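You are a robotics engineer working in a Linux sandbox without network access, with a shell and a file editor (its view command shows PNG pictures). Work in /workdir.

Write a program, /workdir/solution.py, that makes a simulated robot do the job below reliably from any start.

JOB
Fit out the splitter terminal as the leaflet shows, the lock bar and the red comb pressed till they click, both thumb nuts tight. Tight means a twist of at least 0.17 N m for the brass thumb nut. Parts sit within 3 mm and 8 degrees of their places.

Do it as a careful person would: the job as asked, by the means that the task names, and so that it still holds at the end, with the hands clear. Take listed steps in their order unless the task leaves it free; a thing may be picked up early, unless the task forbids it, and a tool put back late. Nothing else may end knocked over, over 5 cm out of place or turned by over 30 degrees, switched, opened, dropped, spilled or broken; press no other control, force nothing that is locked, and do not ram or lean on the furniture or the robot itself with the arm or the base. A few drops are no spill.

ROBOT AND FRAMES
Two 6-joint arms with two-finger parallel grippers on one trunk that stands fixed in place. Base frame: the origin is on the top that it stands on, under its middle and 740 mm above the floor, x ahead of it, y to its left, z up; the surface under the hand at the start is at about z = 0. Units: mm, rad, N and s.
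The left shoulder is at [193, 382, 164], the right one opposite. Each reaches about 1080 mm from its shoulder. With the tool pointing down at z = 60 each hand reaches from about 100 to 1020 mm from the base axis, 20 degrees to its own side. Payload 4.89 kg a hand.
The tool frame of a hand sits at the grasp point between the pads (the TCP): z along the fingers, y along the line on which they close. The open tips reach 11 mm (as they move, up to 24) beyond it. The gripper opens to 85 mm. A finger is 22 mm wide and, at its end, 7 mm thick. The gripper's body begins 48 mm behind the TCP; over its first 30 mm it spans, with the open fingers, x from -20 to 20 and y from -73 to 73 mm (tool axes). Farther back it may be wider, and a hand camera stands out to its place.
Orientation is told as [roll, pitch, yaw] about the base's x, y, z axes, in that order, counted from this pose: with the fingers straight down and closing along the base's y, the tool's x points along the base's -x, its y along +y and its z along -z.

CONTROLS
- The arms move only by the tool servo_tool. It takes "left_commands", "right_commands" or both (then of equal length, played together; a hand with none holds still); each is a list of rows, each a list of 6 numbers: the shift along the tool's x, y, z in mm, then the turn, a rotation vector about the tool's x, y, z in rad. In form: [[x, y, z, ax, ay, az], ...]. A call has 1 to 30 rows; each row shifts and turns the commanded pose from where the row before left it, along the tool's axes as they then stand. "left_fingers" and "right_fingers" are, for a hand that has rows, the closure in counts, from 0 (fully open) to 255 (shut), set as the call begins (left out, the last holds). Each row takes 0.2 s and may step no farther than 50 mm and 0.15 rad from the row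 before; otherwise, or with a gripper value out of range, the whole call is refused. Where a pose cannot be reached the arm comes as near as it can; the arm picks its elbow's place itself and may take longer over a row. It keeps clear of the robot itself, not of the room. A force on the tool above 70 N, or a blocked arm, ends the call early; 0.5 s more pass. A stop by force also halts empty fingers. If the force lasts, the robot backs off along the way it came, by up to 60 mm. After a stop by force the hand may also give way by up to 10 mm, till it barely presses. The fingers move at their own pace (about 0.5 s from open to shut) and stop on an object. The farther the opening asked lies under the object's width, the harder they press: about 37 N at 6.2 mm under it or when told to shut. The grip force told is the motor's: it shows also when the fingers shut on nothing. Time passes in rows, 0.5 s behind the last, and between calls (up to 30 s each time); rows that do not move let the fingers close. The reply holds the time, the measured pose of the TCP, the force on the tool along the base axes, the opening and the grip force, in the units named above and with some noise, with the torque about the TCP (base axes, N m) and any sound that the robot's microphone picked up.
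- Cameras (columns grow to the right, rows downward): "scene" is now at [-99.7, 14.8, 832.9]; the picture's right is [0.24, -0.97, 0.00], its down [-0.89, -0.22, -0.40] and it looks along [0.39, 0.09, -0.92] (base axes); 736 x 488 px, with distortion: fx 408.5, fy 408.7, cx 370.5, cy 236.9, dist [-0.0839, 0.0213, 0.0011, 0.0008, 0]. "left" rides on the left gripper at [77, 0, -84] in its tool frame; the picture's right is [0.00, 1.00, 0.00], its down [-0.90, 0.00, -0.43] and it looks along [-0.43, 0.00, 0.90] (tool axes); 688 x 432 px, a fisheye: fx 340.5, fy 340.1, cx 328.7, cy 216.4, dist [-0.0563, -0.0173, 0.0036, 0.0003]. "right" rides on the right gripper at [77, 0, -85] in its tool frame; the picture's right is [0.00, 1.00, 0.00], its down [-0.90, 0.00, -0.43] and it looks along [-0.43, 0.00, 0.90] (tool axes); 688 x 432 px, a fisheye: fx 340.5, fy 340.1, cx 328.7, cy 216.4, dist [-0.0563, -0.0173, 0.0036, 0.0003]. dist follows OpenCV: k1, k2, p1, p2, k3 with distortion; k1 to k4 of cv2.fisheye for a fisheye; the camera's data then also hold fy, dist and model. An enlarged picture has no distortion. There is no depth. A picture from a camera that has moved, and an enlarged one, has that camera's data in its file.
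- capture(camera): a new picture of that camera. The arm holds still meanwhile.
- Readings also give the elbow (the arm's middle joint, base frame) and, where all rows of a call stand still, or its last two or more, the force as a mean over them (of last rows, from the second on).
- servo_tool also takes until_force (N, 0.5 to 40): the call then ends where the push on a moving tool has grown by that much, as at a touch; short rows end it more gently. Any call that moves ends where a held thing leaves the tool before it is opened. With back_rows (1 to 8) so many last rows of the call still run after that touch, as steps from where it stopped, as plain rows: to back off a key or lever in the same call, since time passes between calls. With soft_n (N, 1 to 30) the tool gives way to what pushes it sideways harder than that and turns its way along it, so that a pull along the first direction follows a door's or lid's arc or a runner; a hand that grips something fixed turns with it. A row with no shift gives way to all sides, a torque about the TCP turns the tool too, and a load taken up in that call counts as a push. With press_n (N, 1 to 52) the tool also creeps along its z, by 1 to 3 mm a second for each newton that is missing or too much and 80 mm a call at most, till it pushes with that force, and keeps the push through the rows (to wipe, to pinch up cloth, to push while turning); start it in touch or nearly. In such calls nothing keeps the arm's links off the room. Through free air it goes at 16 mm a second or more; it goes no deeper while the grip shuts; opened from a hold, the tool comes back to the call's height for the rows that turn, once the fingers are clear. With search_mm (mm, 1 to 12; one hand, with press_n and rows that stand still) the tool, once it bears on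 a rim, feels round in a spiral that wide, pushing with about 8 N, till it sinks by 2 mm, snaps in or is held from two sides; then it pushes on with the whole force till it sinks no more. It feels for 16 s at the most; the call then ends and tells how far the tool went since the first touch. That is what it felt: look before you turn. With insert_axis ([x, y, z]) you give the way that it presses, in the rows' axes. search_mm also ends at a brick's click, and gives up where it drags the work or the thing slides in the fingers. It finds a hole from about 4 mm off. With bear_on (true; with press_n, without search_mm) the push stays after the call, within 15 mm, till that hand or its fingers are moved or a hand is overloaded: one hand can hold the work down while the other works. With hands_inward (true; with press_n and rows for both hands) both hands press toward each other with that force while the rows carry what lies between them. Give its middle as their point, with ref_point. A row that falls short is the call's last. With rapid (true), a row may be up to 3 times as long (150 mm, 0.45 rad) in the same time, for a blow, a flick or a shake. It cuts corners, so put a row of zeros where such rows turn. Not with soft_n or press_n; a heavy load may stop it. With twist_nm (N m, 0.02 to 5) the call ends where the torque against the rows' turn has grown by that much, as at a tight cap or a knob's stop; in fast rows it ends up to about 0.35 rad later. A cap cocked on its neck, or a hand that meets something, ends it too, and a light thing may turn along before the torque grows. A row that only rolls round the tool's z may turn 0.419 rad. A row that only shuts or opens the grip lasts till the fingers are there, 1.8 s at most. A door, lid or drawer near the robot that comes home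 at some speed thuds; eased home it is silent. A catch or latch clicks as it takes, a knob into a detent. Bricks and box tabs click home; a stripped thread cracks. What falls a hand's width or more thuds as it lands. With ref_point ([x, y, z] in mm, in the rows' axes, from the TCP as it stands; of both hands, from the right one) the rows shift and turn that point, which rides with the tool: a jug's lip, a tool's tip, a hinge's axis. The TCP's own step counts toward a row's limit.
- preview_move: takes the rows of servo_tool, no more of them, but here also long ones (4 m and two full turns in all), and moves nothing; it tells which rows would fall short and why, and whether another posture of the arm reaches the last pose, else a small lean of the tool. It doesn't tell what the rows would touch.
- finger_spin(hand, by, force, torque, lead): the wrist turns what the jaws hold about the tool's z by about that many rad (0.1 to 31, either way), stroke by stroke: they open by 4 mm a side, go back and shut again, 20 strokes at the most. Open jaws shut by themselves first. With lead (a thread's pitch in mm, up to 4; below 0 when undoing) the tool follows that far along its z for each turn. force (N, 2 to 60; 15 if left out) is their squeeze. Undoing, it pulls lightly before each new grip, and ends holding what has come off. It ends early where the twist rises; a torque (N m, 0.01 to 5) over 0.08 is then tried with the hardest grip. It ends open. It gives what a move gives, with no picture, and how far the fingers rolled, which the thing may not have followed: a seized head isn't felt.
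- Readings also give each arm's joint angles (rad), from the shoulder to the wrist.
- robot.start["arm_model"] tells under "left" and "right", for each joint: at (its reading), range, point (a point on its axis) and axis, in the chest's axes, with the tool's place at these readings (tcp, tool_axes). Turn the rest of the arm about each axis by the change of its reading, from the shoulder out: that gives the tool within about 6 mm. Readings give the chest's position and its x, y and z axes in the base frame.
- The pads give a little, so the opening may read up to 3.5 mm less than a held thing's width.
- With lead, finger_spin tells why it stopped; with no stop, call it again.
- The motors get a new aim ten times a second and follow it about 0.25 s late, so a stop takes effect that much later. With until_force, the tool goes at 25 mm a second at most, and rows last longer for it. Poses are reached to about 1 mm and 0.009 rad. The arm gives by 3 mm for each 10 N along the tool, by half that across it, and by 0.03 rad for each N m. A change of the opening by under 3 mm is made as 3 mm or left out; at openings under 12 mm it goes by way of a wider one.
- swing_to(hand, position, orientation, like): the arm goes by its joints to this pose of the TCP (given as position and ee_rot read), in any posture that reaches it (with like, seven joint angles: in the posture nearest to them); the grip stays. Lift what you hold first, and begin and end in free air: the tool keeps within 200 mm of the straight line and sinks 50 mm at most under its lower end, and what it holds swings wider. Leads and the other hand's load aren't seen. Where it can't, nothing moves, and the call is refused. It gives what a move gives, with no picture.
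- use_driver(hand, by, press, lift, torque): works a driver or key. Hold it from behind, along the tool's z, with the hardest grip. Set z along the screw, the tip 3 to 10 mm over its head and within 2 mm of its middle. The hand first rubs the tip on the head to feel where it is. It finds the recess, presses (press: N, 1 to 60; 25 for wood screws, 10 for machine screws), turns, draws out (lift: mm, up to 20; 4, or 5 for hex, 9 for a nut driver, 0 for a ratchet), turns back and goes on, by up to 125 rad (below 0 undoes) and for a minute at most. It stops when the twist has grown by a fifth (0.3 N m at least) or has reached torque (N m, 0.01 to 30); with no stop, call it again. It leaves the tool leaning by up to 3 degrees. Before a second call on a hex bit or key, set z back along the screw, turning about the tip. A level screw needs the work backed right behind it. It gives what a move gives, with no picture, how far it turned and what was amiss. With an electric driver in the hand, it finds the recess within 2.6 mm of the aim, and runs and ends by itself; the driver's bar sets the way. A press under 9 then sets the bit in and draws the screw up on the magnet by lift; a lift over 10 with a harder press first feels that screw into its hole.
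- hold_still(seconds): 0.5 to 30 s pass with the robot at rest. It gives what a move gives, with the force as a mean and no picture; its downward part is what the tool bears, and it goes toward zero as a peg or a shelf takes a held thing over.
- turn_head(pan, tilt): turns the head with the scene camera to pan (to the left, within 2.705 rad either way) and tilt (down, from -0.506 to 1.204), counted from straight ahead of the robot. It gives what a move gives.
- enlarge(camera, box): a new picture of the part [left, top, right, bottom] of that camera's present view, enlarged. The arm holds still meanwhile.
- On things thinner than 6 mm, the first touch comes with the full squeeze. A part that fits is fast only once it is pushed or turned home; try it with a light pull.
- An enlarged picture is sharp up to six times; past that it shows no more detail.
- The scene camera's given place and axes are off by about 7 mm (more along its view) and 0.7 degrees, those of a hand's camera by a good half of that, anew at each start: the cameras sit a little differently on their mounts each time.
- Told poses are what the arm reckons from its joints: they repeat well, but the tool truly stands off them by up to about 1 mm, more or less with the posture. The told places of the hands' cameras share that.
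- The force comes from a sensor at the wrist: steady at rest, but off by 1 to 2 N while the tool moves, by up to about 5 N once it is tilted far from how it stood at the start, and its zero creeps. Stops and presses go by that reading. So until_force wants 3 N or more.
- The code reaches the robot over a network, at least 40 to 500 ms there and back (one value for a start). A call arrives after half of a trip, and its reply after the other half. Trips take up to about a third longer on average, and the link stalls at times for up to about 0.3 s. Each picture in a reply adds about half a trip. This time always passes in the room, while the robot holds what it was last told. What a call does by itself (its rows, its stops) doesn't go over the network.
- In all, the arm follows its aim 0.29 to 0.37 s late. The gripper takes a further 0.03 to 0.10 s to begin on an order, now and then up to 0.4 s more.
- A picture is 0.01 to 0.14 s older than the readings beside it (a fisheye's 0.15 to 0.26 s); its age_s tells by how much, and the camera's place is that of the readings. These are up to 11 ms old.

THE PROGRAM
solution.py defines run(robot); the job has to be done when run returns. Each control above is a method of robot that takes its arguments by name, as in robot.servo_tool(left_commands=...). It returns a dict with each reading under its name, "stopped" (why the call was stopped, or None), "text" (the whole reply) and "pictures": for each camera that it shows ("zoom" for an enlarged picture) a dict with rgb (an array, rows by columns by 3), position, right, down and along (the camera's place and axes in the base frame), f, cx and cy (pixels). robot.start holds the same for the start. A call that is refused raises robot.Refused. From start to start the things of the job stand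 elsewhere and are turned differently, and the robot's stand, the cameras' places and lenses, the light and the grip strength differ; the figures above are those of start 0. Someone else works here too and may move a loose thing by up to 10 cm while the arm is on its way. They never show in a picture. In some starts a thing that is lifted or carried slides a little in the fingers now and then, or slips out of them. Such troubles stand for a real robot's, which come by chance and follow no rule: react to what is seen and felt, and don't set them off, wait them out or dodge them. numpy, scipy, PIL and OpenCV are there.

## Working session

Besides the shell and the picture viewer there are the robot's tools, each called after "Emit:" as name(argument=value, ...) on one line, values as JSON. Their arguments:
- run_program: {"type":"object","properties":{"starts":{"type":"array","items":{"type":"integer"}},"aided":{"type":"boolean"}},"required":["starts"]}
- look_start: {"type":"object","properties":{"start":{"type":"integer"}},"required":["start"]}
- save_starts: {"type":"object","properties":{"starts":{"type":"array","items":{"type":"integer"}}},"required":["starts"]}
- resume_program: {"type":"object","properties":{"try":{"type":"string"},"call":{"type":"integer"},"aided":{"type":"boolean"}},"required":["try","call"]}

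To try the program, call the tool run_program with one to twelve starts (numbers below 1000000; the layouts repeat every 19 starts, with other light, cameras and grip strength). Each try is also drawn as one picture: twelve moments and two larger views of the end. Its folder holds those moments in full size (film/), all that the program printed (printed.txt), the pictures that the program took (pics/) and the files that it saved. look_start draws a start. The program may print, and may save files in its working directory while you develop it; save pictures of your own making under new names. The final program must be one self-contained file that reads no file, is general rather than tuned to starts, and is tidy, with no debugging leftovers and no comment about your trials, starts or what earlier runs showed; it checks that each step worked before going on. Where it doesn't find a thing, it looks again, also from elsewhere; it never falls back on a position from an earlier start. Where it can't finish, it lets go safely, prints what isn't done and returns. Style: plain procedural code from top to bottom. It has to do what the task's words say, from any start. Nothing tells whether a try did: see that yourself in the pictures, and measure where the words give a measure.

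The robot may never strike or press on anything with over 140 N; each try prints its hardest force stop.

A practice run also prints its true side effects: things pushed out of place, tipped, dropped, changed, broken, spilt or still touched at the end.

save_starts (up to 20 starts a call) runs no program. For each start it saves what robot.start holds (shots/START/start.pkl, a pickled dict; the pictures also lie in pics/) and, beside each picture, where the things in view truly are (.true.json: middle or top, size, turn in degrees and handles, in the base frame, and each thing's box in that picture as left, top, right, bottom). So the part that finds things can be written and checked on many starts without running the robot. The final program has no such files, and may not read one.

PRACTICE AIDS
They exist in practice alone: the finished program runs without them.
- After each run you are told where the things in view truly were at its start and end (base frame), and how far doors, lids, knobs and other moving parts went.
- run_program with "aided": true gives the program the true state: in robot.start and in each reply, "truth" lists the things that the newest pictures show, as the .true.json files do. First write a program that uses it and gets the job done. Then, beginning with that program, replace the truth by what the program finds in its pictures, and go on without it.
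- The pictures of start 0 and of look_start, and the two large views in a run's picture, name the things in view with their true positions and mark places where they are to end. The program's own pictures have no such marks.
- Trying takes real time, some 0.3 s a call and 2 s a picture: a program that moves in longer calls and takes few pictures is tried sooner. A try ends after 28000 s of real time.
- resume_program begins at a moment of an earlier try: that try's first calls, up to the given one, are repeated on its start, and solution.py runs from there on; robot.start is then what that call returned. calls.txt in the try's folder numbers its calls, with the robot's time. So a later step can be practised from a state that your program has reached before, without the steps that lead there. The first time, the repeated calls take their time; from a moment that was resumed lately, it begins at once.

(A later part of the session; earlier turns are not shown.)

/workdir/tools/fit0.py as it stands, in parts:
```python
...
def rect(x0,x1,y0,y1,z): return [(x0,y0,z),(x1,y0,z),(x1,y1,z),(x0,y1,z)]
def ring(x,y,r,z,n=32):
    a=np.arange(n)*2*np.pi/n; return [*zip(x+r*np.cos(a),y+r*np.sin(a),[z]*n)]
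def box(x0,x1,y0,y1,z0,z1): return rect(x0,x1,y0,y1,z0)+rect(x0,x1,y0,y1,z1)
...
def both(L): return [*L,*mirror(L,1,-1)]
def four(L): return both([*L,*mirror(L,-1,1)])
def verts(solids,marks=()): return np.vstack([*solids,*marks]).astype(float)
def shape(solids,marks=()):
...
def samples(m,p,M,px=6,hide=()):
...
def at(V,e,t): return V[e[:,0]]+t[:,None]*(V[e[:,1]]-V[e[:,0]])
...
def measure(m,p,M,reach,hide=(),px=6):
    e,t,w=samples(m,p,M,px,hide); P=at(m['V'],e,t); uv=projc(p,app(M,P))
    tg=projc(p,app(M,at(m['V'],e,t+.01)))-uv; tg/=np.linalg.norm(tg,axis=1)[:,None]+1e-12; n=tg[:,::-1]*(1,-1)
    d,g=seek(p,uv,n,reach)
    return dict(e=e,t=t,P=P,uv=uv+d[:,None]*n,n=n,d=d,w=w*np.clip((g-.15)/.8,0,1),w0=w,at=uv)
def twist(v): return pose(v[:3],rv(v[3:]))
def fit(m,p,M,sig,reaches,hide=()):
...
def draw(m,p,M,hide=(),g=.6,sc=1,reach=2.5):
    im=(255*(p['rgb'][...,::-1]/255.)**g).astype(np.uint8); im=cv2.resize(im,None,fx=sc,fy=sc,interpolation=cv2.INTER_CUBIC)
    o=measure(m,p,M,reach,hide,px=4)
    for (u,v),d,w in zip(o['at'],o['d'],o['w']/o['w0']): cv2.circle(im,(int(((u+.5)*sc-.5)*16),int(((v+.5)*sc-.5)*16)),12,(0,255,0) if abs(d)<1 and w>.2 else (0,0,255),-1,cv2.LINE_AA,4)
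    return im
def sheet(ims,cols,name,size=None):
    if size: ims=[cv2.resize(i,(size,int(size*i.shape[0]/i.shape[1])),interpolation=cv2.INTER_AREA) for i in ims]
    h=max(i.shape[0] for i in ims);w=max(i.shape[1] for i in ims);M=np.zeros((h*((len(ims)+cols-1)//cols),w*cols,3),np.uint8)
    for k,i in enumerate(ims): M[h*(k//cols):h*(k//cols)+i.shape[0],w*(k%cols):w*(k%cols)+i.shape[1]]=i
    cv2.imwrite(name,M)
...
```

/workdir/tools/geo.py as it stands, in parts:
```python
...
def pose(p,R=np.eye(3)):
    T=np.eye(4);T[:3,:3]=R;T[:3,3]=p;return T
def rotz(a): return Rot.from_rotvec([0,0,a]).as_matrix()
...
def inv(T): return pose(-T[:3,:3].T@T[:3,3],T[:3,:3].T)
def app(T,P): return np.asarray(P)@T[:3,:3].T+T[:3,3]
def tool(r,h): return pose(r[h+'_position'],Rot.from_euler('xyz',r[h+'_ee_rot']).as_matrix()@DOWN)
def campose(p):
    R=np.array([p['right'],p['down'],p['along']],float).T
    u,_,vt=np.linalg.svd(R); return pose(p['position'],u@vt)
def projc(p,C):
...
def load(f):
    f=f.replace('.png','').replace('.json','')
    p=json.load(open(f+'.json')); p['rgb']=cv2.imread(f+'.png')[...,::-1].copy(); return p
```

View /workdir/v/a.png

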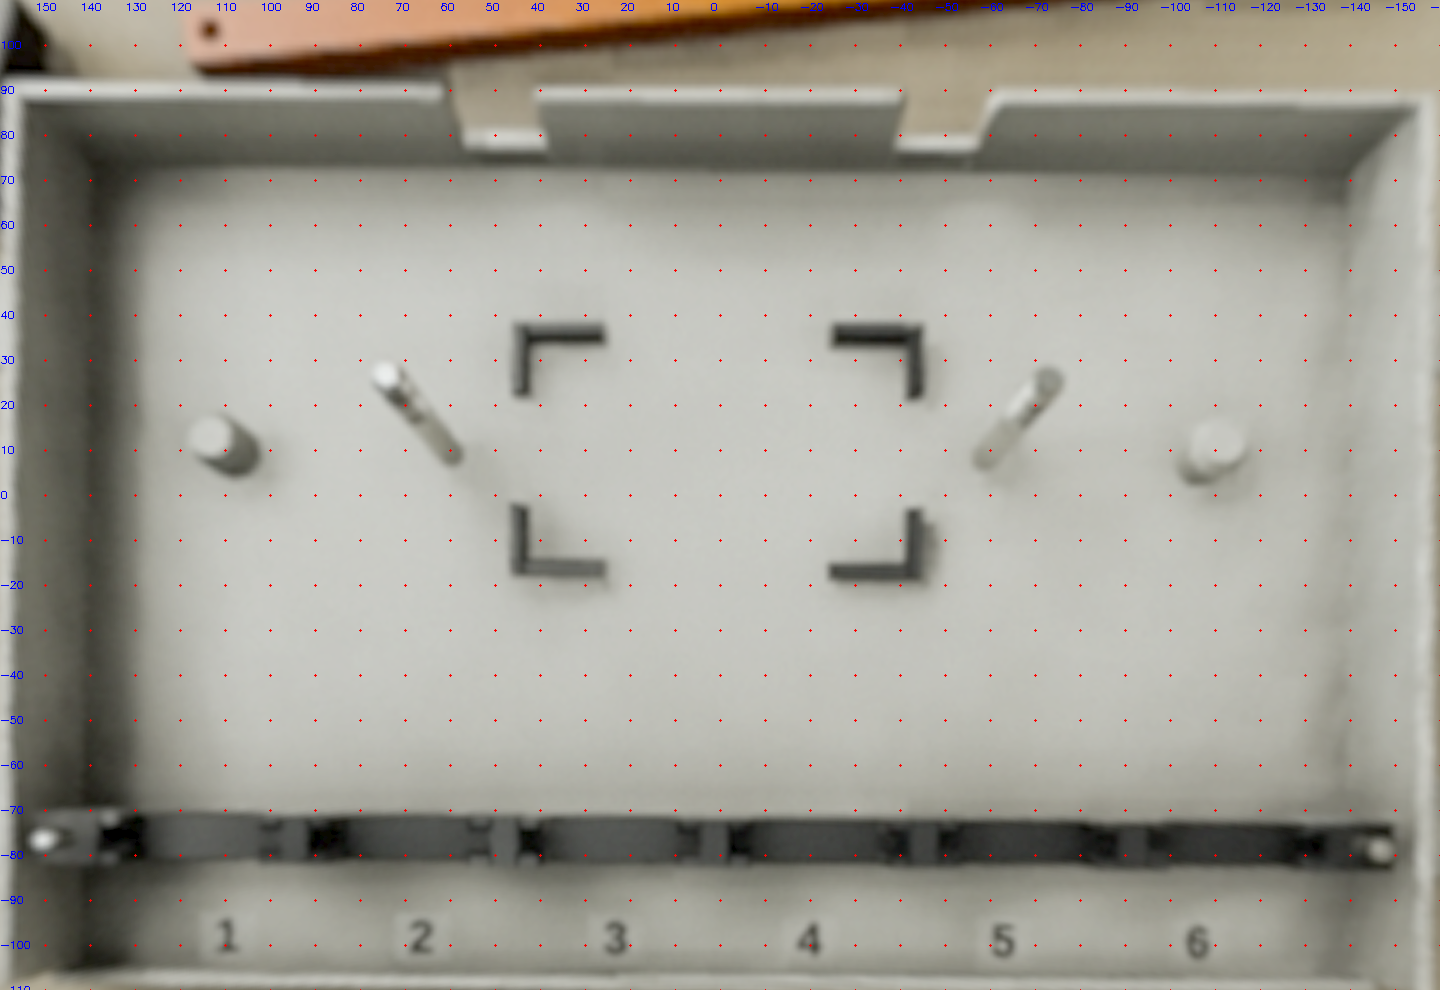

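```bash
cd /workdir; cat > tools/dims.py <<'E'
from fit0 import *
import glob,pickle
from types import SimpleNamespace as NS
def joint(build,D,free,pics,Ms,reaches,sigp=(5,5,5,.03,.03,.03),sd=3,fixpose=False):
    """fit dims and per-view poses"""
    D=dict(D);Ms=list(Ms)
    for reach in reaches:
        m=shape(*build(NS(**D))); dV=[(verts(*build(NS(**{**D,k:D[k]+.01})))-m['V'])/.01 for k in free]
        n=len(free);N=n+6*len(pics);rows=[]
        for i,(p,M) in enumerate(zip(pics,Ms)):
            o=measure(m,p,M,reach*p.get('rs',1),hide=p.get('hide',()))
            f=lambda P,v=np.zeros(6):((projc(p,app(M@twist(v),P))-o['uv'])*o['n']).sum(1)
            r=f(o['P']);J=np.zeros((len(r),N))
            for k in range(n): J[:,k]=(f(o['P']+.01*at(dV[k],o['e'],o['t']))-r)/.01
            for k,h in enumerate(np.diag([.01]*3+[1e-4]*3)): J[:,n+6*i+k]=(f(o['P'],h)-r)/h.sum()
            rows.append((J/p.get('rs',1),r/p.get('rs',1),o['w']))
        J,r,w0=[np.concatenate(x) for x in zip(*rows)];dx=np.zeros(N);pr=np.diag(1/np.r_[[sd]*n,list(sigp)*len(pics)]**2)
        for c in(1,.6,.4,.3):
            w=w0/(1+((r+J@dx)/(c*reach*.7))**2)**2/(.35*reach)**2/4
            A=J.T@(J*w[:,None])+pr;dx=-np.linalg.solve(A,J.T@(w*r))
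        for k in range(n): D[free[k]]+=dx[k]
        Ms=[M@twist(dx[n+6*i:n+6*i+6]) for i,M in enumerate(Ms)]
    s=np.sqrt(np.diag(np.linalg.inv(A)))
    print(' '.join('%s=%.2f(%.2f)'%(k,D[k],s[i]) for i,k in enumerate(free)), 'inl %.2f'%((w0*(np.abs(r+J@dx)<1)).sum()/w0.sum()))
    return D,Ms
def cone(x,y,r,z0,z1,c,h=None): return ring(x,y,r,z0)+ring(x,y,r,z1-(h or c))+ring(x,y,r-c,z1)
def housing(d):
    S=both([cone(0,d.sy,d.sr,d.fz,d.sz,d.sc),cone(d.px,d.py,d.pr,d.fz,d.pz,d.pc,d.ph),cone(d.rx,d.ny,d.nr,d.tz,d.nz,d.nc)])
    S+=four([rect(d.bx,d.bx+d.bt,d.by0,d.by,d.fz)+rect(d.bx,d.bx+d.bt,d.by0,d.by,d.bz-d.bh)+rect(d.bx+d.bc,d.bx+d.bt,d.by0,d.by,d.bz),
             rect(d.bx0,d.bx+d.bt,d.by,d.by+d.bt,d.fz)+rect(d.bx0,d.bx+d.bt,d.by,d.by+d.bt,d.bz-d.bh)+rect(d.bx0,d.bx+d.bt,d.by+d.bc,d.by+d.bt,d.bz)])
    S+=[box(d.rx-d.rw,d.rx+d.rw,-d.re,d.re,d.fz,d.rz)]
    for k in range(-3,4):
        y0,y1=(k-.5)*d.pitch+d.hw,(k+.5)*d.pitch-d.hw
        a,b=(-d.re if k==-3 else y0+d.el),(d.re if k==3 else y1-d.el)
        S+=[box(d.rx-d.rw,d.rx+d.rw,a,b,d.rz,d.tz)]
        for s in(-1,1):
            for e,i,o in((y0,a,1),(y1,b,-1)):
                if abs(k)==3 and k*o<0: continue
                xo,xi=d.rx+s*d.rw,d.rx+s*d.sw
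                S+=[rect(xi,xo,e,i,d.rz)+rect(xi,xo,e,i,d.tz-d.ch)+rect(xi+s*d.cx,xo,e+o*d.cy,i,d.tz)]
    S+=both([box(d.xf,d.xb+d.wt,d.wy,d.wy+d.wt,0,d.wz),
       rect(d.xb,d.xb+d.wt,d.gy+d.gw,d.wy,d.fz)+rect(d.xb,d.xb+d.wt,d.gy+d.gw,d.wy,d.wz-d.gh)+rect(d.xb,d.xb+d.wt,d.gy+d.gw+d.gc,d.wy,d.wz),
       box(d.xb,d.xb+d.wt,d.gy-d.gw,d.gy+d.gw,d.fz,d.gz)])
    a=d.gy-d.gw
    S+=[rect(d.xb,d.xb+d.wt,-a,a,d.fz)+rect(d.xb,d.xb+d.wt,-a,a,d.wz-d.gh)+rect(d.xb,d.xb+d.wt,-a+d.gc,a-d.gc,d.wz),box(d.xf,d.xf+d.wt,-d.wy,d.wy,0,d.lz)]
    return S,[]
HD=dict(fz=3,sy=60,sr=3,sz=53,sc=1,px=0,py=110,pr=6,pz=17,pc=2,ph=3,rx=-86,ny=134,nr=2,nz=28,nc=.8,tz=18,bx=23.7,by=40.7,bt=3.3,bz=9,bh=2,bc=1.5,bx0=12,by0=25,rw=5,re=140,rz=9,pitch=44,hw=13.5,el=5,sw=1.7,cx=1.3,cy=1.3,ch=2.5,xf=-117,xb=65,wt=3,wy=141,wz=33,gy=48,gw=9,gc=1.3,gh=2,gz=18,lz=12)
E
cat > tools/h1.py <<'E'
import sys; sys.path.insert(0,'tools')
from dims import *
H=pose([282,129,0],rotz(-.005))
fs=sorted(glob.glob('runs/003_start0/pics/*right.png'))[1:-1]
pics=[load(f) for f in fs]; m=shape(*housing(NS(**HD)))
Ms=[]
for p in pics:
    M,q=fit(m,p,inv(campose(p))@H,(5,5,5,.01,.01,.01),(16,12,8,8,5,5,3));Ms.append(M);print('%.2f'%q,(campose(p)@M)[:3,3].round(1))
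free='rx xb wy wz xf pitch py sz bx by rw gy lz'.split()
D,Ms=joint(housing,HD,free,pics,Ms,(10,8,8,6,6,5,5,4,4,3,3),sd=1)
m=shape(*housing(NS(**D)));pickle.dump((D,Ms),open('meas/h1.pk','wb'))
sheet([draw(m,pics[i],Ms[i],sc=1.25) for i in(0,1,5,6)],2,'v/a.png')
E
rm -f v/*; time python3 tools/h1.py
```

```text
0.44 [282.1 129.6  -5.9]
0.34 [282.5 126.3   0.5]
0.31 [282.6 130.2  -0.8]
0.44 [280.9 128.3  -2.7]
0.41 [281.5 131.3  -3.5]
0.44 [286.1 127.4  -4. ]
0.46 [287.  132.1  -3.7]
0.43 [286.  128.8  -3.8]
0.44 [283.4 129.   -2.5]
0.43 [282.  133.3  -3.5]
rx=-85.57(0.14) xb=64.34(0.15) wy=141.50(0.23) wz=29.67(0.15) xf=-120.09(0.19) pitch=43.63(0.11) py=108.08(0.24) sz=53.57(0.33) bx=24.27(0.09) by=41.89(0.10) rw=5.11(0.05) gy=46.51(0.20) lz=0.82(0.32) inl 0.73
real	0m19.530s
user	0m14.790s
sys	0m0.404s
```

View /workdir/v/a.png

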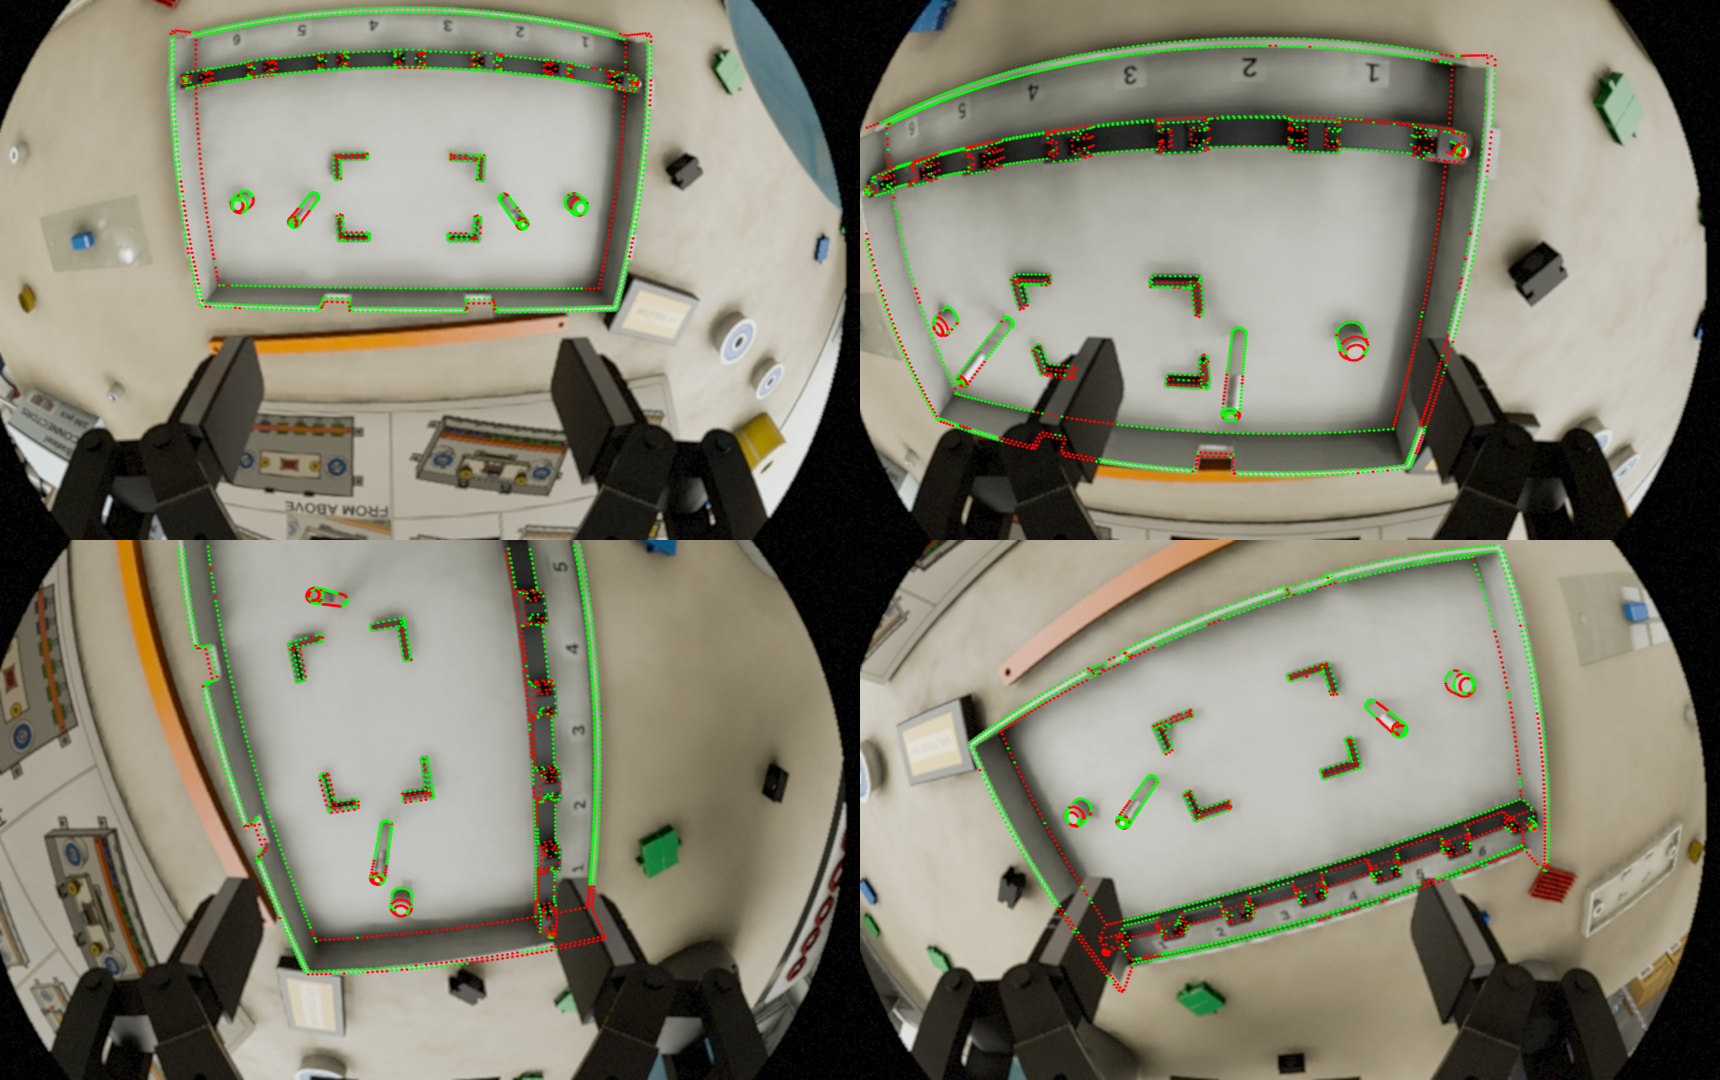

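```bash
cd /workdir; cat >> tools/dims.py <<'E'
def tipz(w): return 11+np.sqrt(57.1**2-(w/2-4.9)**2)-43
def finger_hide(w,camtool):
    t=tipz(w);S=both([box(-12.5,12.5,w/2-1,w/2+9,t-40,t+1.5),rect(-15,15,w/2+3,w/2+18,t-22)+rect(-20,20,w/2-2,w/2+34,t-50)+rect(-20,20,0,73,-70)])
    return [(ConvexHull(s).equations,camtool) for s in S]
def ba(build,D,free,pics,X,H,dev,reaches,sd=1,sdev=(.3,.3,.3,.001,.001,.001),sX=(3,3,3,.01,.01,.01),sH=(5,5,5,.003,.003,.05),verbose=True):
    D=dict(D);dev=dict(dev);st=sorted({p['st'] for p in pics});n=len(free);N=n+12+6*len(st)
    for s in st: dev.setdefault(s,np.zeros(6))
    for reach in reaches:
        m=shape(*build(NS(**D))); dV=[(verts(*build(NS(**{**D,k:D[k]+.01})))-m['V'])/.01 for k in free]
        A=np.zeros((N,N));rows=[]
        for p in pics:
            C=campose(p);i=n+12+6*st.index(p['st']);z=np.zeros(6)
            G=lambda a=z,b=z,c=z:inv(C@twist(dev[p['st']]+c)@X@twist(a))@H@twist(b)
            rs=min(max(1,p['f']/600),3) if reach>3 else min(max(1,p['f']/1000),2)
            o=measure(m,p,G(),reach*rs,hide=p.get('hide',()),px=6*rs)
            if len(o['P'])<5: continue
            f=lambda P,M:((projc(p,app(M,P))-o['uv'])*o['n']).sum(1)/rs
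            M=G();r=f(o['P'],M);J=np.zeros((len(r),N),np.float32)
            for k in range(n): J[:,k]=(f(o['P']+.01*at(dV[k],o['e'],o['t']),M)-r)/.01
            for k,h in enumerate(np.diag([.01]*3+[1e-4]*3)):
                J[:,n+k]=(f(o['P'],G(a=h))-r)/h.sum();J[:,n+6+k]=(f(o['P'],G(b=h))-r)/h.sum();J[:,i+k]=(f(o['P'],G(c=h))-r)/h.sum()
            rows.append((J,r,o['w']))
        J,r,w0=[np.concatenate(x) for x in zip(*rows)];J=J.astype(float);dx=np.zeros(N);pr=1/np.r_[[sd]*n,sX,sH,list(sdev)*len(st)]**2
        x0=np.r_[np.zeros(n+12),np.concatenate([dev[s] for s in st])]
        for c in(1,.6,.4,.3):
            w=w0/(1+((r+J@dx)/(c*reach*.7))**2)**2/(.35*reach)**2/4
            A=J.T@(J*w[:,None])+np.diag(pr);dx=-np.linalg.solve(A,J.T@(w*r)+pr*x0)
        for k in range(n): D[free[k]]+=dx[k]
        X=X@twist(dx[n:n+6]);H=H@twist(dx[n+6:n+12])
        for i,s in enumerate(st): dev[s]=dev[s]+dx[n+12+6*i:n+18+6*i]
    s=np.sqrt(np.diag(np.linalg.inv(A)))
    if verbose: print(' '.join('%s=%.2f'%(k,D[k])+('?' if s[i]>.3 else '') for i,k in enumerate(free)), 'inl %.2f'%((w0*(np.abs(r+J@dx)<1)).sum()/w0.sum()))
    for p in pics: p['M']=inv(campose(p)@twist(dev[p['st']])@X)@H
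    return D,X,H,dev
def vec(T): return np.r_[T[:3,3],1000*Rot.from_matrix(T[:3,:3]).as_rotvec()].round(2)
E
sed -i 's/box(d.xf,d.xb+d.wt,d.wy,d.wy+d.wt,0,d.wz)/box(d.xs,d.xb+d.wt,d.wy,d.wy+d.wt,d.fz,d.wz)/; s/box(d.xf,d.xf+d.wt,-d.wy,d.wy,0,d.lz)/box(d.xf,d.xf+d.wt,-d.wy,d.wy,d.fz,d.lz)/' tools/dims.py
cat > tools/h2.py <<'E'
import sys; sys.path.insert(0,'tools')
from dims import *
import pickle
np.set_printoptions(suppress=True,linewidth=150)
D,Ms=pickle.load(open('meas/h1.pk','rb'));D.update(xs=-116,xf=-117,lz=8,gz=15)
s0=pickle.load(open('shots/0/start.pkl','rb'));CT=inv(campose(s0['pictures']['right']))@tool(s0,'right')
fs=sorted(glob.glob('runs/003_start0/pics/*.png'))[3:-4]
pics=[]
for i,f in enumerate(fs):
    p=load(f);p['st']=str(i//4);p['hide']=finger_hide(85.2,CT);pics.append(p)
fish=pics[::4]
from scipy.optimize import least_squares
Pt=np.array(rect(-100,60,-130,130,10))
sol=least_squares(lambda v:np.concatenate([(app(campose(p)@twist(v[:6])@M,Pt)-app(twist(v[6:]),Pt)).ravel() for p,M in zip(fish,Ms)]),np.r_[np.zeros(6),282,129,0,0,0,0])
X,H=twist(sol.x[:6]),twist(sol.x[6:]);print(vec(X),vec(H),sol.fun.std())
free='sy rx xb wy wz xf xs pitch py sz pz bx by bt bx0 by0 bz rw gy gw gz lz ny nz tz rz re'.split()
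D,X,H,dev=ba(housing,D,free,fish,X,H,{},(6,5,4,3));print(vec(X),vec(H))
pics=fish+pics[3::4]
D,X,H,dev=ba(housing,D,free,pics,X,H,dev,(6,4,4,3));print(vec(X),vec(H))
for n in 'post endpost notch stud peg'.split():
    for k in '01':
        p=pickle.load(open(f'meas/{n}{k}.pkl','rb'));p['st']=n+k;p['hide']=finger_hide(85.2,CT);pics.append(p)
free=[k for k in D if k!='fz']
D,X,H,dev=ba(housing,D,free,pics,X,H,dev,(10,8,6,5,4,4,3,3,2.5),sd=.5);print(vec(X),vec(H))
print({k:(v*[1,1,1,1e3,1e3,1e3]).round(1).tolist() for k,v in dev.items()})
m=shape(*housing(NS(**D)));pickle.dump((D,X,H,dev),open('meas/h2.pk','wb'))
sheet([draw(m,p,p['M'],p['hide'],reach=4) for p in [pics[-10+i] for i in(1,2,3,4,7,9)]],3,'v/a.png',560)
E
rm -f v/*; time python3 tools/h2.py
```

```text
[   1.27   70.74 -144.26   -2.48    1.53    0.33] [285.19 131.21 160.39  -0.03  13.46  -3.23] 1.345553580319537
sy=58.22 rx=-83.42 xb=62.11 wy=137.32 wz=28.67 xf=-115.85 xs=-112.29? pitch=42.21 py=105.48 sz=51.63? pz=14.30? bx=23.59 by=40.67 bt=3.48 bx0=12.22 by0=24.42 bz=6.55? rw=4.83 gy=45.23 gw=8.67 gz=12.37? lz=7.37? ny=131.86? nz=27.26? tz=21.60 rz=11.32? re=139.91? inl 0.79
[   1.17   70.74 -141.4    -4.96    1.74    0.39] [285.06 131.18 163.53   0.86   4.85  -2.98]
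sy=58.08 rx=-83.19 xb=62.02 wy=137.35 wz=28.75 xf=-115.42 xs=-112.07 pitch=42.07 py=105.22 sz=51.73 pz=14.65 bx=23.49 by=40.49 bt=3.52 bx0=12.16 by0=24.15 bz=8.43 rw=4.91 gy=45.07 gw=8.51 gz=12.80 lz=8.51 ny=131.13? nz=27.59? tz=22.59 rz=12.05 re=139.90? inl 0.75
[   0.58   70.11 -139.71   -3.91    3.14    0.68] [285.06 131.17 161.88   1.59   3.66  -2.37]
sy=57.95 sr=2.91 sz=51.92 sc=0.91 px=0.04 py=104.96 pr=6.00 pz=14.87 pc=1.97 ph=3.08 rx=-82.97 ny=130.05 nr=2.03 nz=28.48 nc=0.00 tz=22.64 bx=23.55 by=40.50 bt=3.39 bz=8.90 bh=1.78 bc=1.04 bx0=12.07 by0=24.10 rw=4.95 re=139.90? rz=12.18 pitch=41.93 hw=13.27 el=5.22 sw=1.89 cx=1.13 cy=1.16 ch=1.85 xf=-116.89 xb=62.20 wt=2.41 wy=137.20 wz=29.18 gy=44.95 gw=8.44 gc=1.16 gh=2.31? gz=12.67 lz=3.33 xs=-111.84 inl 0.76
[   0.56   66.78 -132.45   -4.29    2.46    1.99] [285.   131.04 154.24   1.08   3.68  -3.84]
{'0': [0.1, -0.0, -0.1, -0.3, -0.2, -0.1], '1': [0.2, -0.1, -0.2, -0.0, 0.3, -0.5], '2': [0.4, -0.3, -0.1, -0.3, 0.1, 0.3], '3': [-0.2, -0.0, -0.2, 0.2, -0.5, -0.3], '4': [0.1, -0.2, -0.1, -0.1, 0.1, 0.1], '5': [-0.0, 0.1, -0.1, 0.0, 0.2, -0.5], '6': [0.1, 0.1, 0.1, 0.1, 0.2, -0.2], '7': [-0.1, -0.6, -0.2, -0.0, 0.1, 0.4], '8': [-0.2, 0.5, 0.2, -0.0, -0.4, 0.2], '9': [-0.1, 0.3, 0.0, -0.3, 0.4, 0.5], 'endpost0': [0.1, -0.0, 0.2, 0.1, -0.1, -0.2], 'endpost1': [0.3, 0.0, 0.1, 0.1, 0.0, -0.3], 'notch0': [0.0, -0.0, -0.0, 0.0, 0.0, -0.1], 'notch1': [-0.3, 0.1, 0.0, -0.1, -0.2, 0.4], 'peg0': [-0.4, 0.1, 0.1, 0.1, 0.0, -0.0], 'peg1': [-0.0, 0.2, -0.0, -0.1, 0.0, 0.0], 'post0': [0.2, -0.5, -0.2, 0.0, -0.1, 0.0], 'post1': [-0.1, 0.4, 0.1, 0.1, -0.0, 0.1], 'stud0': [-0.1, -0.0, 0.2, 0.2, -0.2, 0.1], 'stud1': [-0.1, -0.1, 0.2, 0.3, 0.1, 0.2]}
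real	0m34.975s
user	0m32.513s
sys	0m1.054s
```

View /workdir/v/a.png

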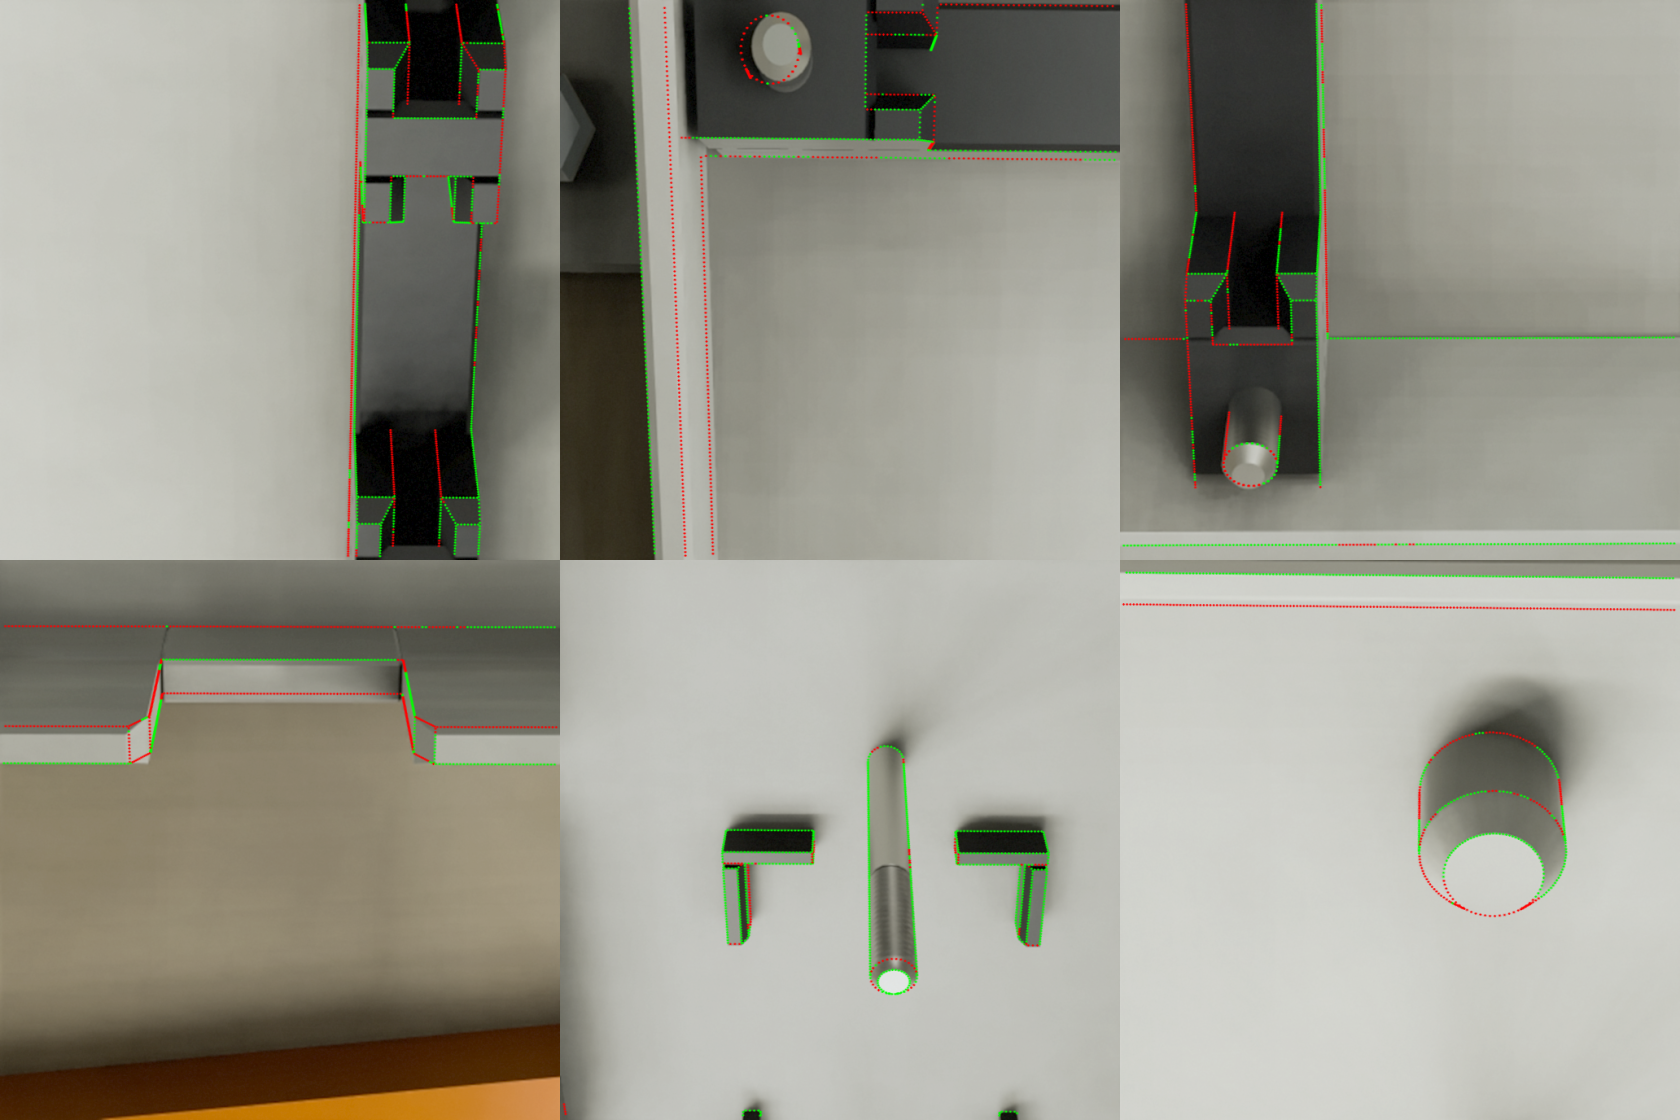

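```bash
cd /workdir; python3 - <<'E'
s=open('tools/dims.py').read()
a=s.index("    S+=both([box(d.xs"); b=s.index("    return S,[]")
s=s[:a]+"""    def wall(y0,y1,c0,c1): return rect(d.xb,d.xb+d.wt,y0,y1,d.fz)+rect(d.xb,d.xb+d.wt,y0,y1,d.wz-d.gh)+rect(d.xb+d.wc,d.xb+d.wt-d.wc,y0+c0,y1-c1,d.wz)
    a=d.gy-d.gw
    S+=both([rect(d.xs,d.xb+d.wt,d.wy,d.wy+d.wt2,d.fz)+rect(d.xs,d.xb+d.wt,d.wy,d.wy+d.wt2,d.wz2),wall(d.gy+d.gw,d.wy,d.gc,0),box(d.xb,d.xb+d.wt,d.gy-d.gw,d.gy+d.gw,d.fz,d.gz)])
    S+=[wall(-a,a,d.gc,d.gc),box(d.xf,d.xf+d.wt3,-d.wy,d.wy,d.fz,d.lz)]
"""+s[b:]
open('tools/dims.py','w').write(s)
E
cat > tools/h3.py <<'E'
import sys; sys.path.insert(0,'tools')
from dims import *
import pickle
np.set_printoptions(suppress=True,linewidth=150)
D,X,H,dev=pickle.load(open('meas/h2.pk','rb'));D.update(xs=-112,xf=-115,lz=9,gz=13,wt=3,wt2=3,wt3=3,wc=.55,wz2=29,wy=137,nc=.8,ny=129.5,nz=29.5,re=135,gh=2)
s0=pickle.load(open('shots/0/start.pkl','rb'));CT=inv(campose(s0['pictures']['right']))@tool(s0,'right')
X=pose(-H[2,3]*CT[:3,2]*-1)@X;H[2,3]=0;print(vec(X))
fs=sorted(glob.glob('runs/003_start0/pics/*.png'))[3:-4]
pics=[]
for i,f in enumerate(fs):
    p=load(f);p['st']=str(i//4);p['hide']=finger_hide(85.2,CT);pics.append(p)
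pics=pics[::4]+pics[3::4]+pics[5:20:4]+pics[6:20:4]
for n in 'post endpost notch stud peg'.split():
    for k in '01':
        p=pickle.load(open(f'meas/{n}{k}.pkl','rb'));p['st']=n+k;p['hide']=finger_hide(85.2,CT);pics.append(p)
free=[k for k in D if k!='fz']
D,X,H,dev=ba(housing,D,free,pics,X,H,dev,(5,5,4,4,3,3,2.5,2.5),sd=.5,sH=(5,5,.01,.003,.003,.05));print(vec(X),vec(H))
m=shape(*housing(NS(**D)));pickle.dump((D,X,H,dev),open('meas/h3.pk','wb'))
sheet([draw(m,p,p['M'],p['hide'],reach=4) for p in [pics[i] for i in(20,22,25,-8,-7,-5)]],3,'v/a.png',560)
E
rm -f v/*; time python3 tools/h3.py
```

```text
[ 0.6   0.35  6.74 -4.29  2.46  1.99]
sy=57.99 sr=2.92 sz=51.86 sc=0.92 px=0.04 py=104.98 pr=6.01 pz=14.83 pc=1.98 ph=3.08 rx=-82.98 ny=129.11 nr=2.04 nz=29.80 nc=-0.01 tz=22.53 bx=23.56 by=40.53 bt=3.39 bz=8.80 bh=1.82 bc=1.04 bx0=12.07 by0=24.10 rw=4.93 re=135.22 rz=12.08 pitch=41.99 hw=13.32 el=5.21 sw=1.90 cx=1.12 cy=1.13 ch=1.89 xf=-115.08 xb=61.95 wt=3.04 wy=137.32 wz=29.04 gy=44.95 gw=8.52 gc=1.15 gh=1.98 gz=12.81 lz=8.58 xs=-111.79 wt2=2.20 wt3=2.97 wc=0.45 wz2=29.10 inl 0.81
[ 0.77  0.52  6.89 -3.87  3.    0.01] [285.04 131.3    0.     0.69   3.34  -1.76]
real	0m23.345s
user	0m22.362s
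sys	0m1.299s
```

View /workdir/v/a.png

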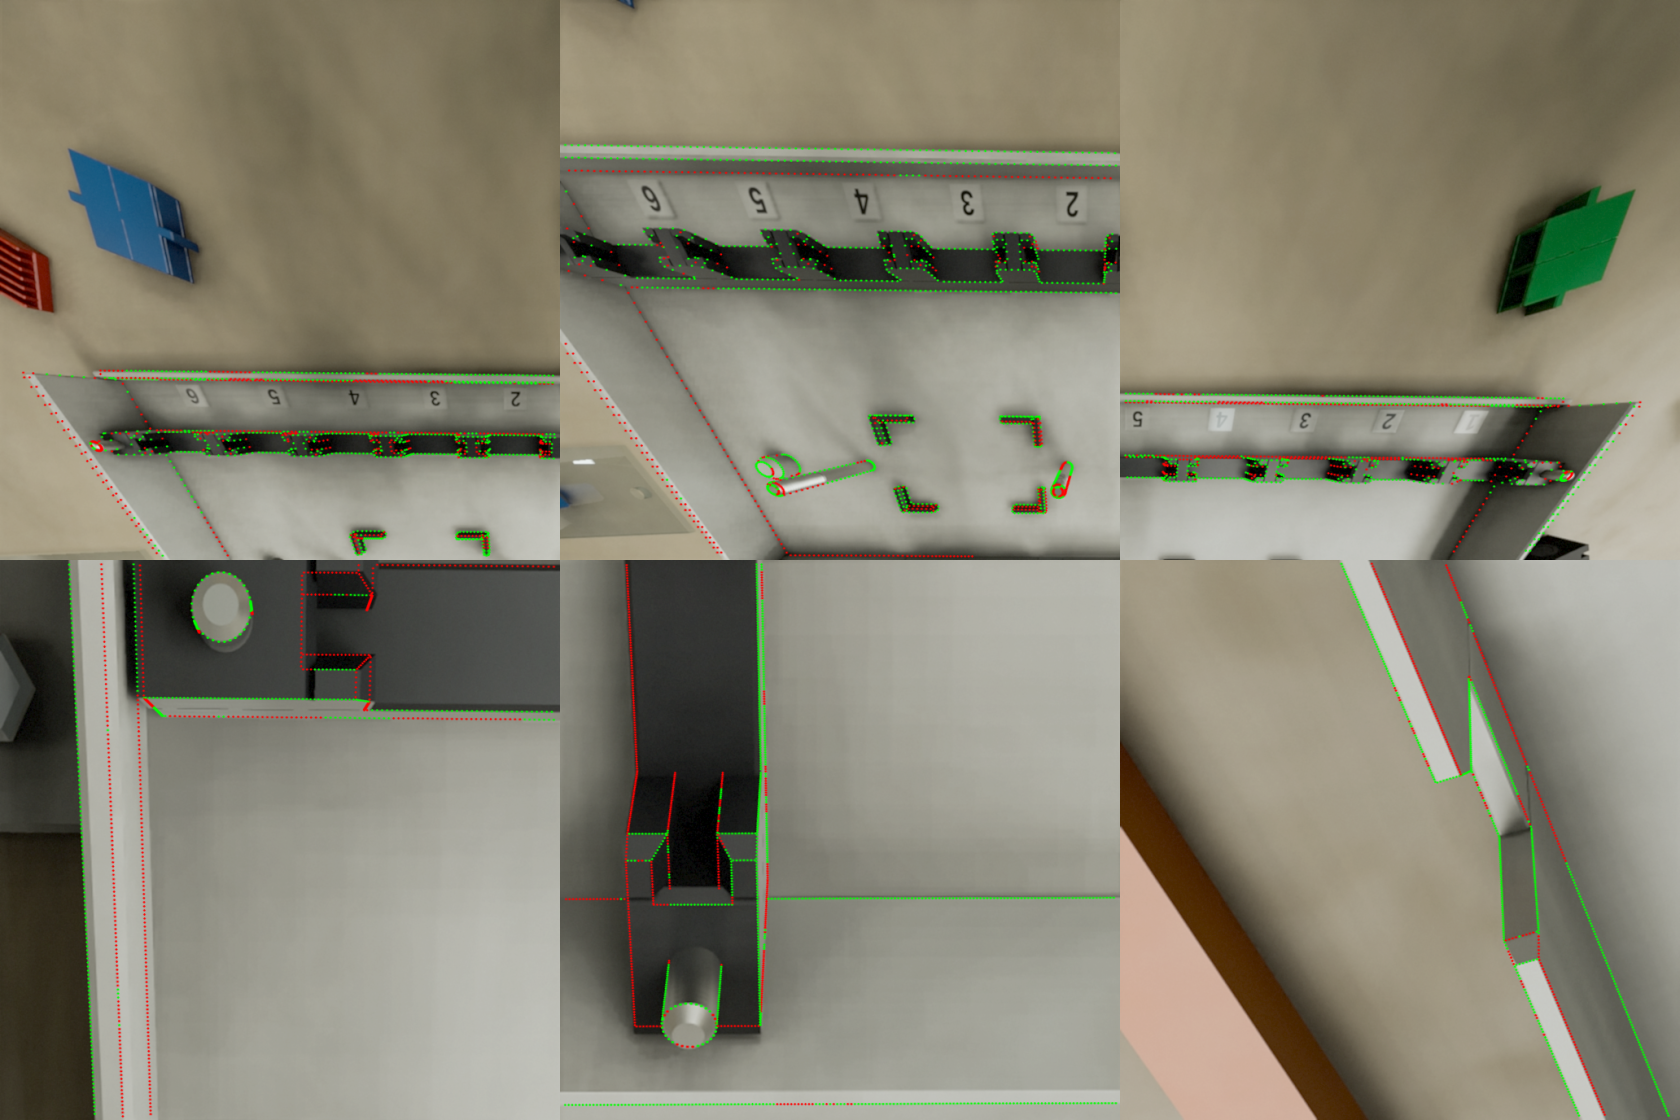

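```bash
cd /workdir; cat >> tools/dims.py <<'E'
def coarse(m,p,M,rad,yaws,hide=()):
    scale=p['f']/np.linalg.norm(M[:3,3]); s=max(1.,scale*.5); img=cv2.GaussianBlur(np.sqrt(p['rgb'].astype(np.float32)+4),(0,0),s)
    gx,gy=cv2.Sobel(img,-1,1,0)*s/8,cv2.Sobel(img,-1,0,1)*s/8; best=(-1,)
    g=np.arange(-rad,rad+.01,.7);off=np.array([(x,y,0) for x in g for y in g]); sh=projc(p,app(M,off))-projc(p,M[:3,3])
    for a in yaws:
        Ma=M@pose([0,0,0],rotz(a));e,t,w=samples(m,p,Ma,scale*2,hide);uv=projc(p,app(Ma,at(m['V'],e,t)))
        tg=projc(p,app(Ma,at(m['V'],e,t+.01)))-uv;tg/=np.linalg.norm(tg,axis=1)[:,None]
        q=(uv[None]+sh[:,None]).astype(np.float32);f=lambda I:cv2.remap(I,q[...,0],q[...,1],cv2.INTER_LINEAR)
        sc=np.minimum(np.linalg.norm(f(gx)*tg[:,1,None]-f(gy)*tg[:,0,None],axis=2),.8)@w/w.sum();k=sc.argmax()
        if sc[k]>best[0]: best=(sc[k],M@pose(off[k],rotz(a)))
    return best[1]
def sym(a,b,z): return rect(-a,a,-b,b,z)
def cyl(r,z0,z1,x=0): return ring(x,0,r,z0)+ring(x,0,r,z1)
PM=dict(
green=(lambda d:([box(-d.a,d.a,-d.b,d.b,0,d.h),box(d.a,d.e,-d.t,d.t,0,d.h),box(-d.e,-d.a,-d.t,d.t,0,d.h)],[]),dict(b=13.5,a=12.8,h=9.4,e=17.4,t=1.4),(266,648,-1)),
drum=(lambda d:([cyl(d.r,d.z,d.h),cyl(d.r2,0,d.z)],[ring(0,0,d.a,d.h),ring(0,0,d.b,d.h),ring(0,0,d.c,d.h)]),dict(r=26,z=18,h=20,r2=23,a=21,b=10,c=6.5),(399,438,0)),
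split=(lambda d:([box(-d.a,d.a,-d.b,d.b,0,d.h)],[sym(d.c,d.e,d.h)]),dict(a=40,b=23,h=14,c=30,e=15),(367,321,76)),
grom=(lambda d:([box(-d.a,d.a,d.t,d.b,0,d.h),box(-d.a,d.a,-d.b,-d.t,0,d.h),box(-d.c,d.c,-d.t,d.t,0,d.h)],[]),dict(a=12,b=7,h=16,t=1.9,c=8.1),(254,320,130)),
bar=(lambda d:([box(-d.a,d.a,-d.b,d.b,0,d.h)],[ring(-d.c,0,d.r,d.h),ring(d.c,0,d.r,d.h)]),dict(a=135,b=6,h=10,c=129,r=2.5),(387,110,-84)),
comb=(lambda d:([box(-d.a,d.a,-d.b,d.b,0,d.z)]+[box(-d.a,d.a,y-d.t,y+d.t,d.z,d.h) for y in np.linspace(-d.b+d.t,d.b-d.t,7)],[]),dict(a=20,b=12,h=8,z=3,t=.6),(134,-35,57)),
cass=(lambda d:([box(-d.a,d.a,d.b-d.t,d.b,0,d.h),box(-d.a,d.a,-d.b,d.t-d.b,0,d.h),box(d.a-d.t,d.a,d.t-d.b,d.b-d.t,0,d.h),box(-d.a,d.t-d.a,d.t-d.b,d.b-d.t,0,d.h),box(d.t-d.a,d.a-d.t,d.t-d.b,d.b-d.t,0,d.z),cyl(d.r,d.z,d.h2,d.c),cyl(d.r,d.z,d.h2,-d.c)]+four([box(d.p,d.p+d.u,d.q0,d.q+d.u,d.z,d.z2),box(d.p0,d.p,d.q,d.q+d.u,d.z,d.z2)]),[ring(-d.c,0,d.r2,d.h2),ring(d.c,0,d.r2,d.h2)]),dict(a=70,b=28,h=11,t=2.5,z=2,r=7,c=58,h2=11,r2=3.5,p=20.4,q=12.4,u=2.5,q0=7,p0=12,z2=6),(80,-146,-85)),
cover=(lambda d:([box(-d.a,d.a,-d.b,d.b,0,d.z),sym(d.p,d.q,d.z)+sym(d.p,d.q,d.h-d.k)+sym(d.p-d.k,d.q-d.k,d.h)],[ring(-d.c,0,d.r,d.z),ring(d.c,0,d.r,d.z)]),dict(a=70,b=28,z=2,p=12,q=6,h=15,k=1,c=58,r=3.5),(307,-137,-87)),
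nut=(lambda d:([cyl(d.r,0,d.h)],[ring(0,0,d.c,d.h)]),dict(r=12.2,h=18,c=3.2),(379,-275,0)),
spacer=(lambda d:([cyl(d.r,0,d.h)],[ring(0,0,d.c,d.h)]),dict(r=8,h=18,c=3.5),(472,-168,0)))
E
cat > tools/p1.py <<'E'
import sys; sys.path.insert(0,'tools')
from dims import *
np.set_printoptions(suppress=True,linewidth=150)
_,X,H,_=pickle.load(open('meas/h3.pk','rb'));ims=[]
for n,(b,D,(x,y,a)) in PM.items():
    pics=[pickle.load(open(f'meas/{n}{k}.pkl','rb')) for k in'01'];m=shape(*b(NS(**D)));Ms=[]
    for p in pics:
        C=campose(p)@(X if p['hand']=='right' else np.eye(4));p['hide']=finger_hide(85.2,inv(campose(p))@p['tool']);p['rs']=2 if p['f']>1000 else 1
        M=coarse(m,p,inv(C)@pose([x,y,0],rotz(np.radians(a))),9,np.radians(np.arange(-8,9,2)) if n=='comb' else [0],p['hide'])
        M,q=fit(m,p,M,(5,5,4,.003,.003,.03),(16,12,8,6,5),p['hide']);Ms.append(M)
    print(n,end=': ');D,Ms=joint(b,D,list(D)[1:],pics,Ms,(8,6,5,4,3,3,2,2),sigp=(3,3,3,.001,.001,.02),sd=.7)
    print('   ',[(campose(p)@(X if p['hand']=='right' else np.eye(4))@M)[:3,3].round(1).tolist() for p,M in zip(pics,Ms)])
    m=shape(*b(NS(**D)));ims+=[draw(m,p,M,p['hide'],reach=3) for p,M in zip(pics,Ms)]
sheet([ims[i] for i in(1,3,7,10,11,12,13,14,15,17,18,19)],4,'v/a.png',430)
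E
rm -f v/*; time python3 tools/p1.py
```

```text
green: a=12.59(0.03) h=8.69(0.14) e=16.99(0.05) t=1.10(0.04) inl 0.85
    [[272.4, 653.2, -3.2], [272.8, 645.9, -0.3]]
drum: z=18.98(0.35) h=19.36(0.33) r2=22.98(0.13) a=21.01(0.03) b=10.04(0.03) c=6.41(0.05) inl 0.98
    [[404.4, 442.6, -2.7], [405.8, 434.2, -1.6]]
split: b=22.94(0.03) h=14.28(0.24) c=30.20(0.06) e=16.21(0.04) inl 0.94
    [[366.1, 328.7, -4.6], [374.4, 316.7, -5.1]]
grom: b=7.00(0.02) h=15.87(0.15) t=1.90(0.03) c=8.13(0.04) inl 0.96
    [[262.0, 321.4, -2.6], [247.6, 321.2, -2.2]]
bar: b=6.01(0.07) h=9.98(0.14) c=129.47(0.08) r=2.51(0.04) inl 1.00
    [[386.6, 111.3, -0.9], [387.1, 111.2, -0.9]]
comb: b=12.16(0.03) h=7.13(0.11) z=5.35(0.39) t=0.78(0.01) inl 0.99
    [[127.5, -35.8, -3.0], [123.6, -33.5, -1.7]]
cass: b=28.05(0.02) h=12.00(0.30) t=3.08(0.03) z=2.00(0.70) r=7.03(0.05) c=58.19(0.10) h2=11.97(0.30) r2=3.46(0.07) p=21.42(0.11) q=13.35(0.09) u=2.30(0.10) q0=8.21(0.19) p0=11.88(0.18) z2=6.75(0.32) inl 0.87
    [[79.9, -144.5, -2.7], [80.0, -144.1, -2.5]]
cover: b=28.01(0.03) z=2.50(0.49) p=11.91(0.09) q=5.90(0.05) h=14.29(0.49) k=1.33(0.07) c=57.99(0.14) r=3.49(0.10) inl 0.98
    [[306.5, -135.6, -0.7], [306.6, -135.6, -0.4]]
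nut: h=17.50(0.38) c=3.30(0.03) inl 0.51
    [[368.9, -274.3, 0.2], [368.6, -275.1, 0.6]]
spacer: h=18.75(0.11) c=3.55(0.02) inl 0.85
    [[472.0, -166.9, -6.2], [473.9, -163.9, -5.7]]
real	0m6.055s
user	0m4.808s
sys	0m0.424s
```

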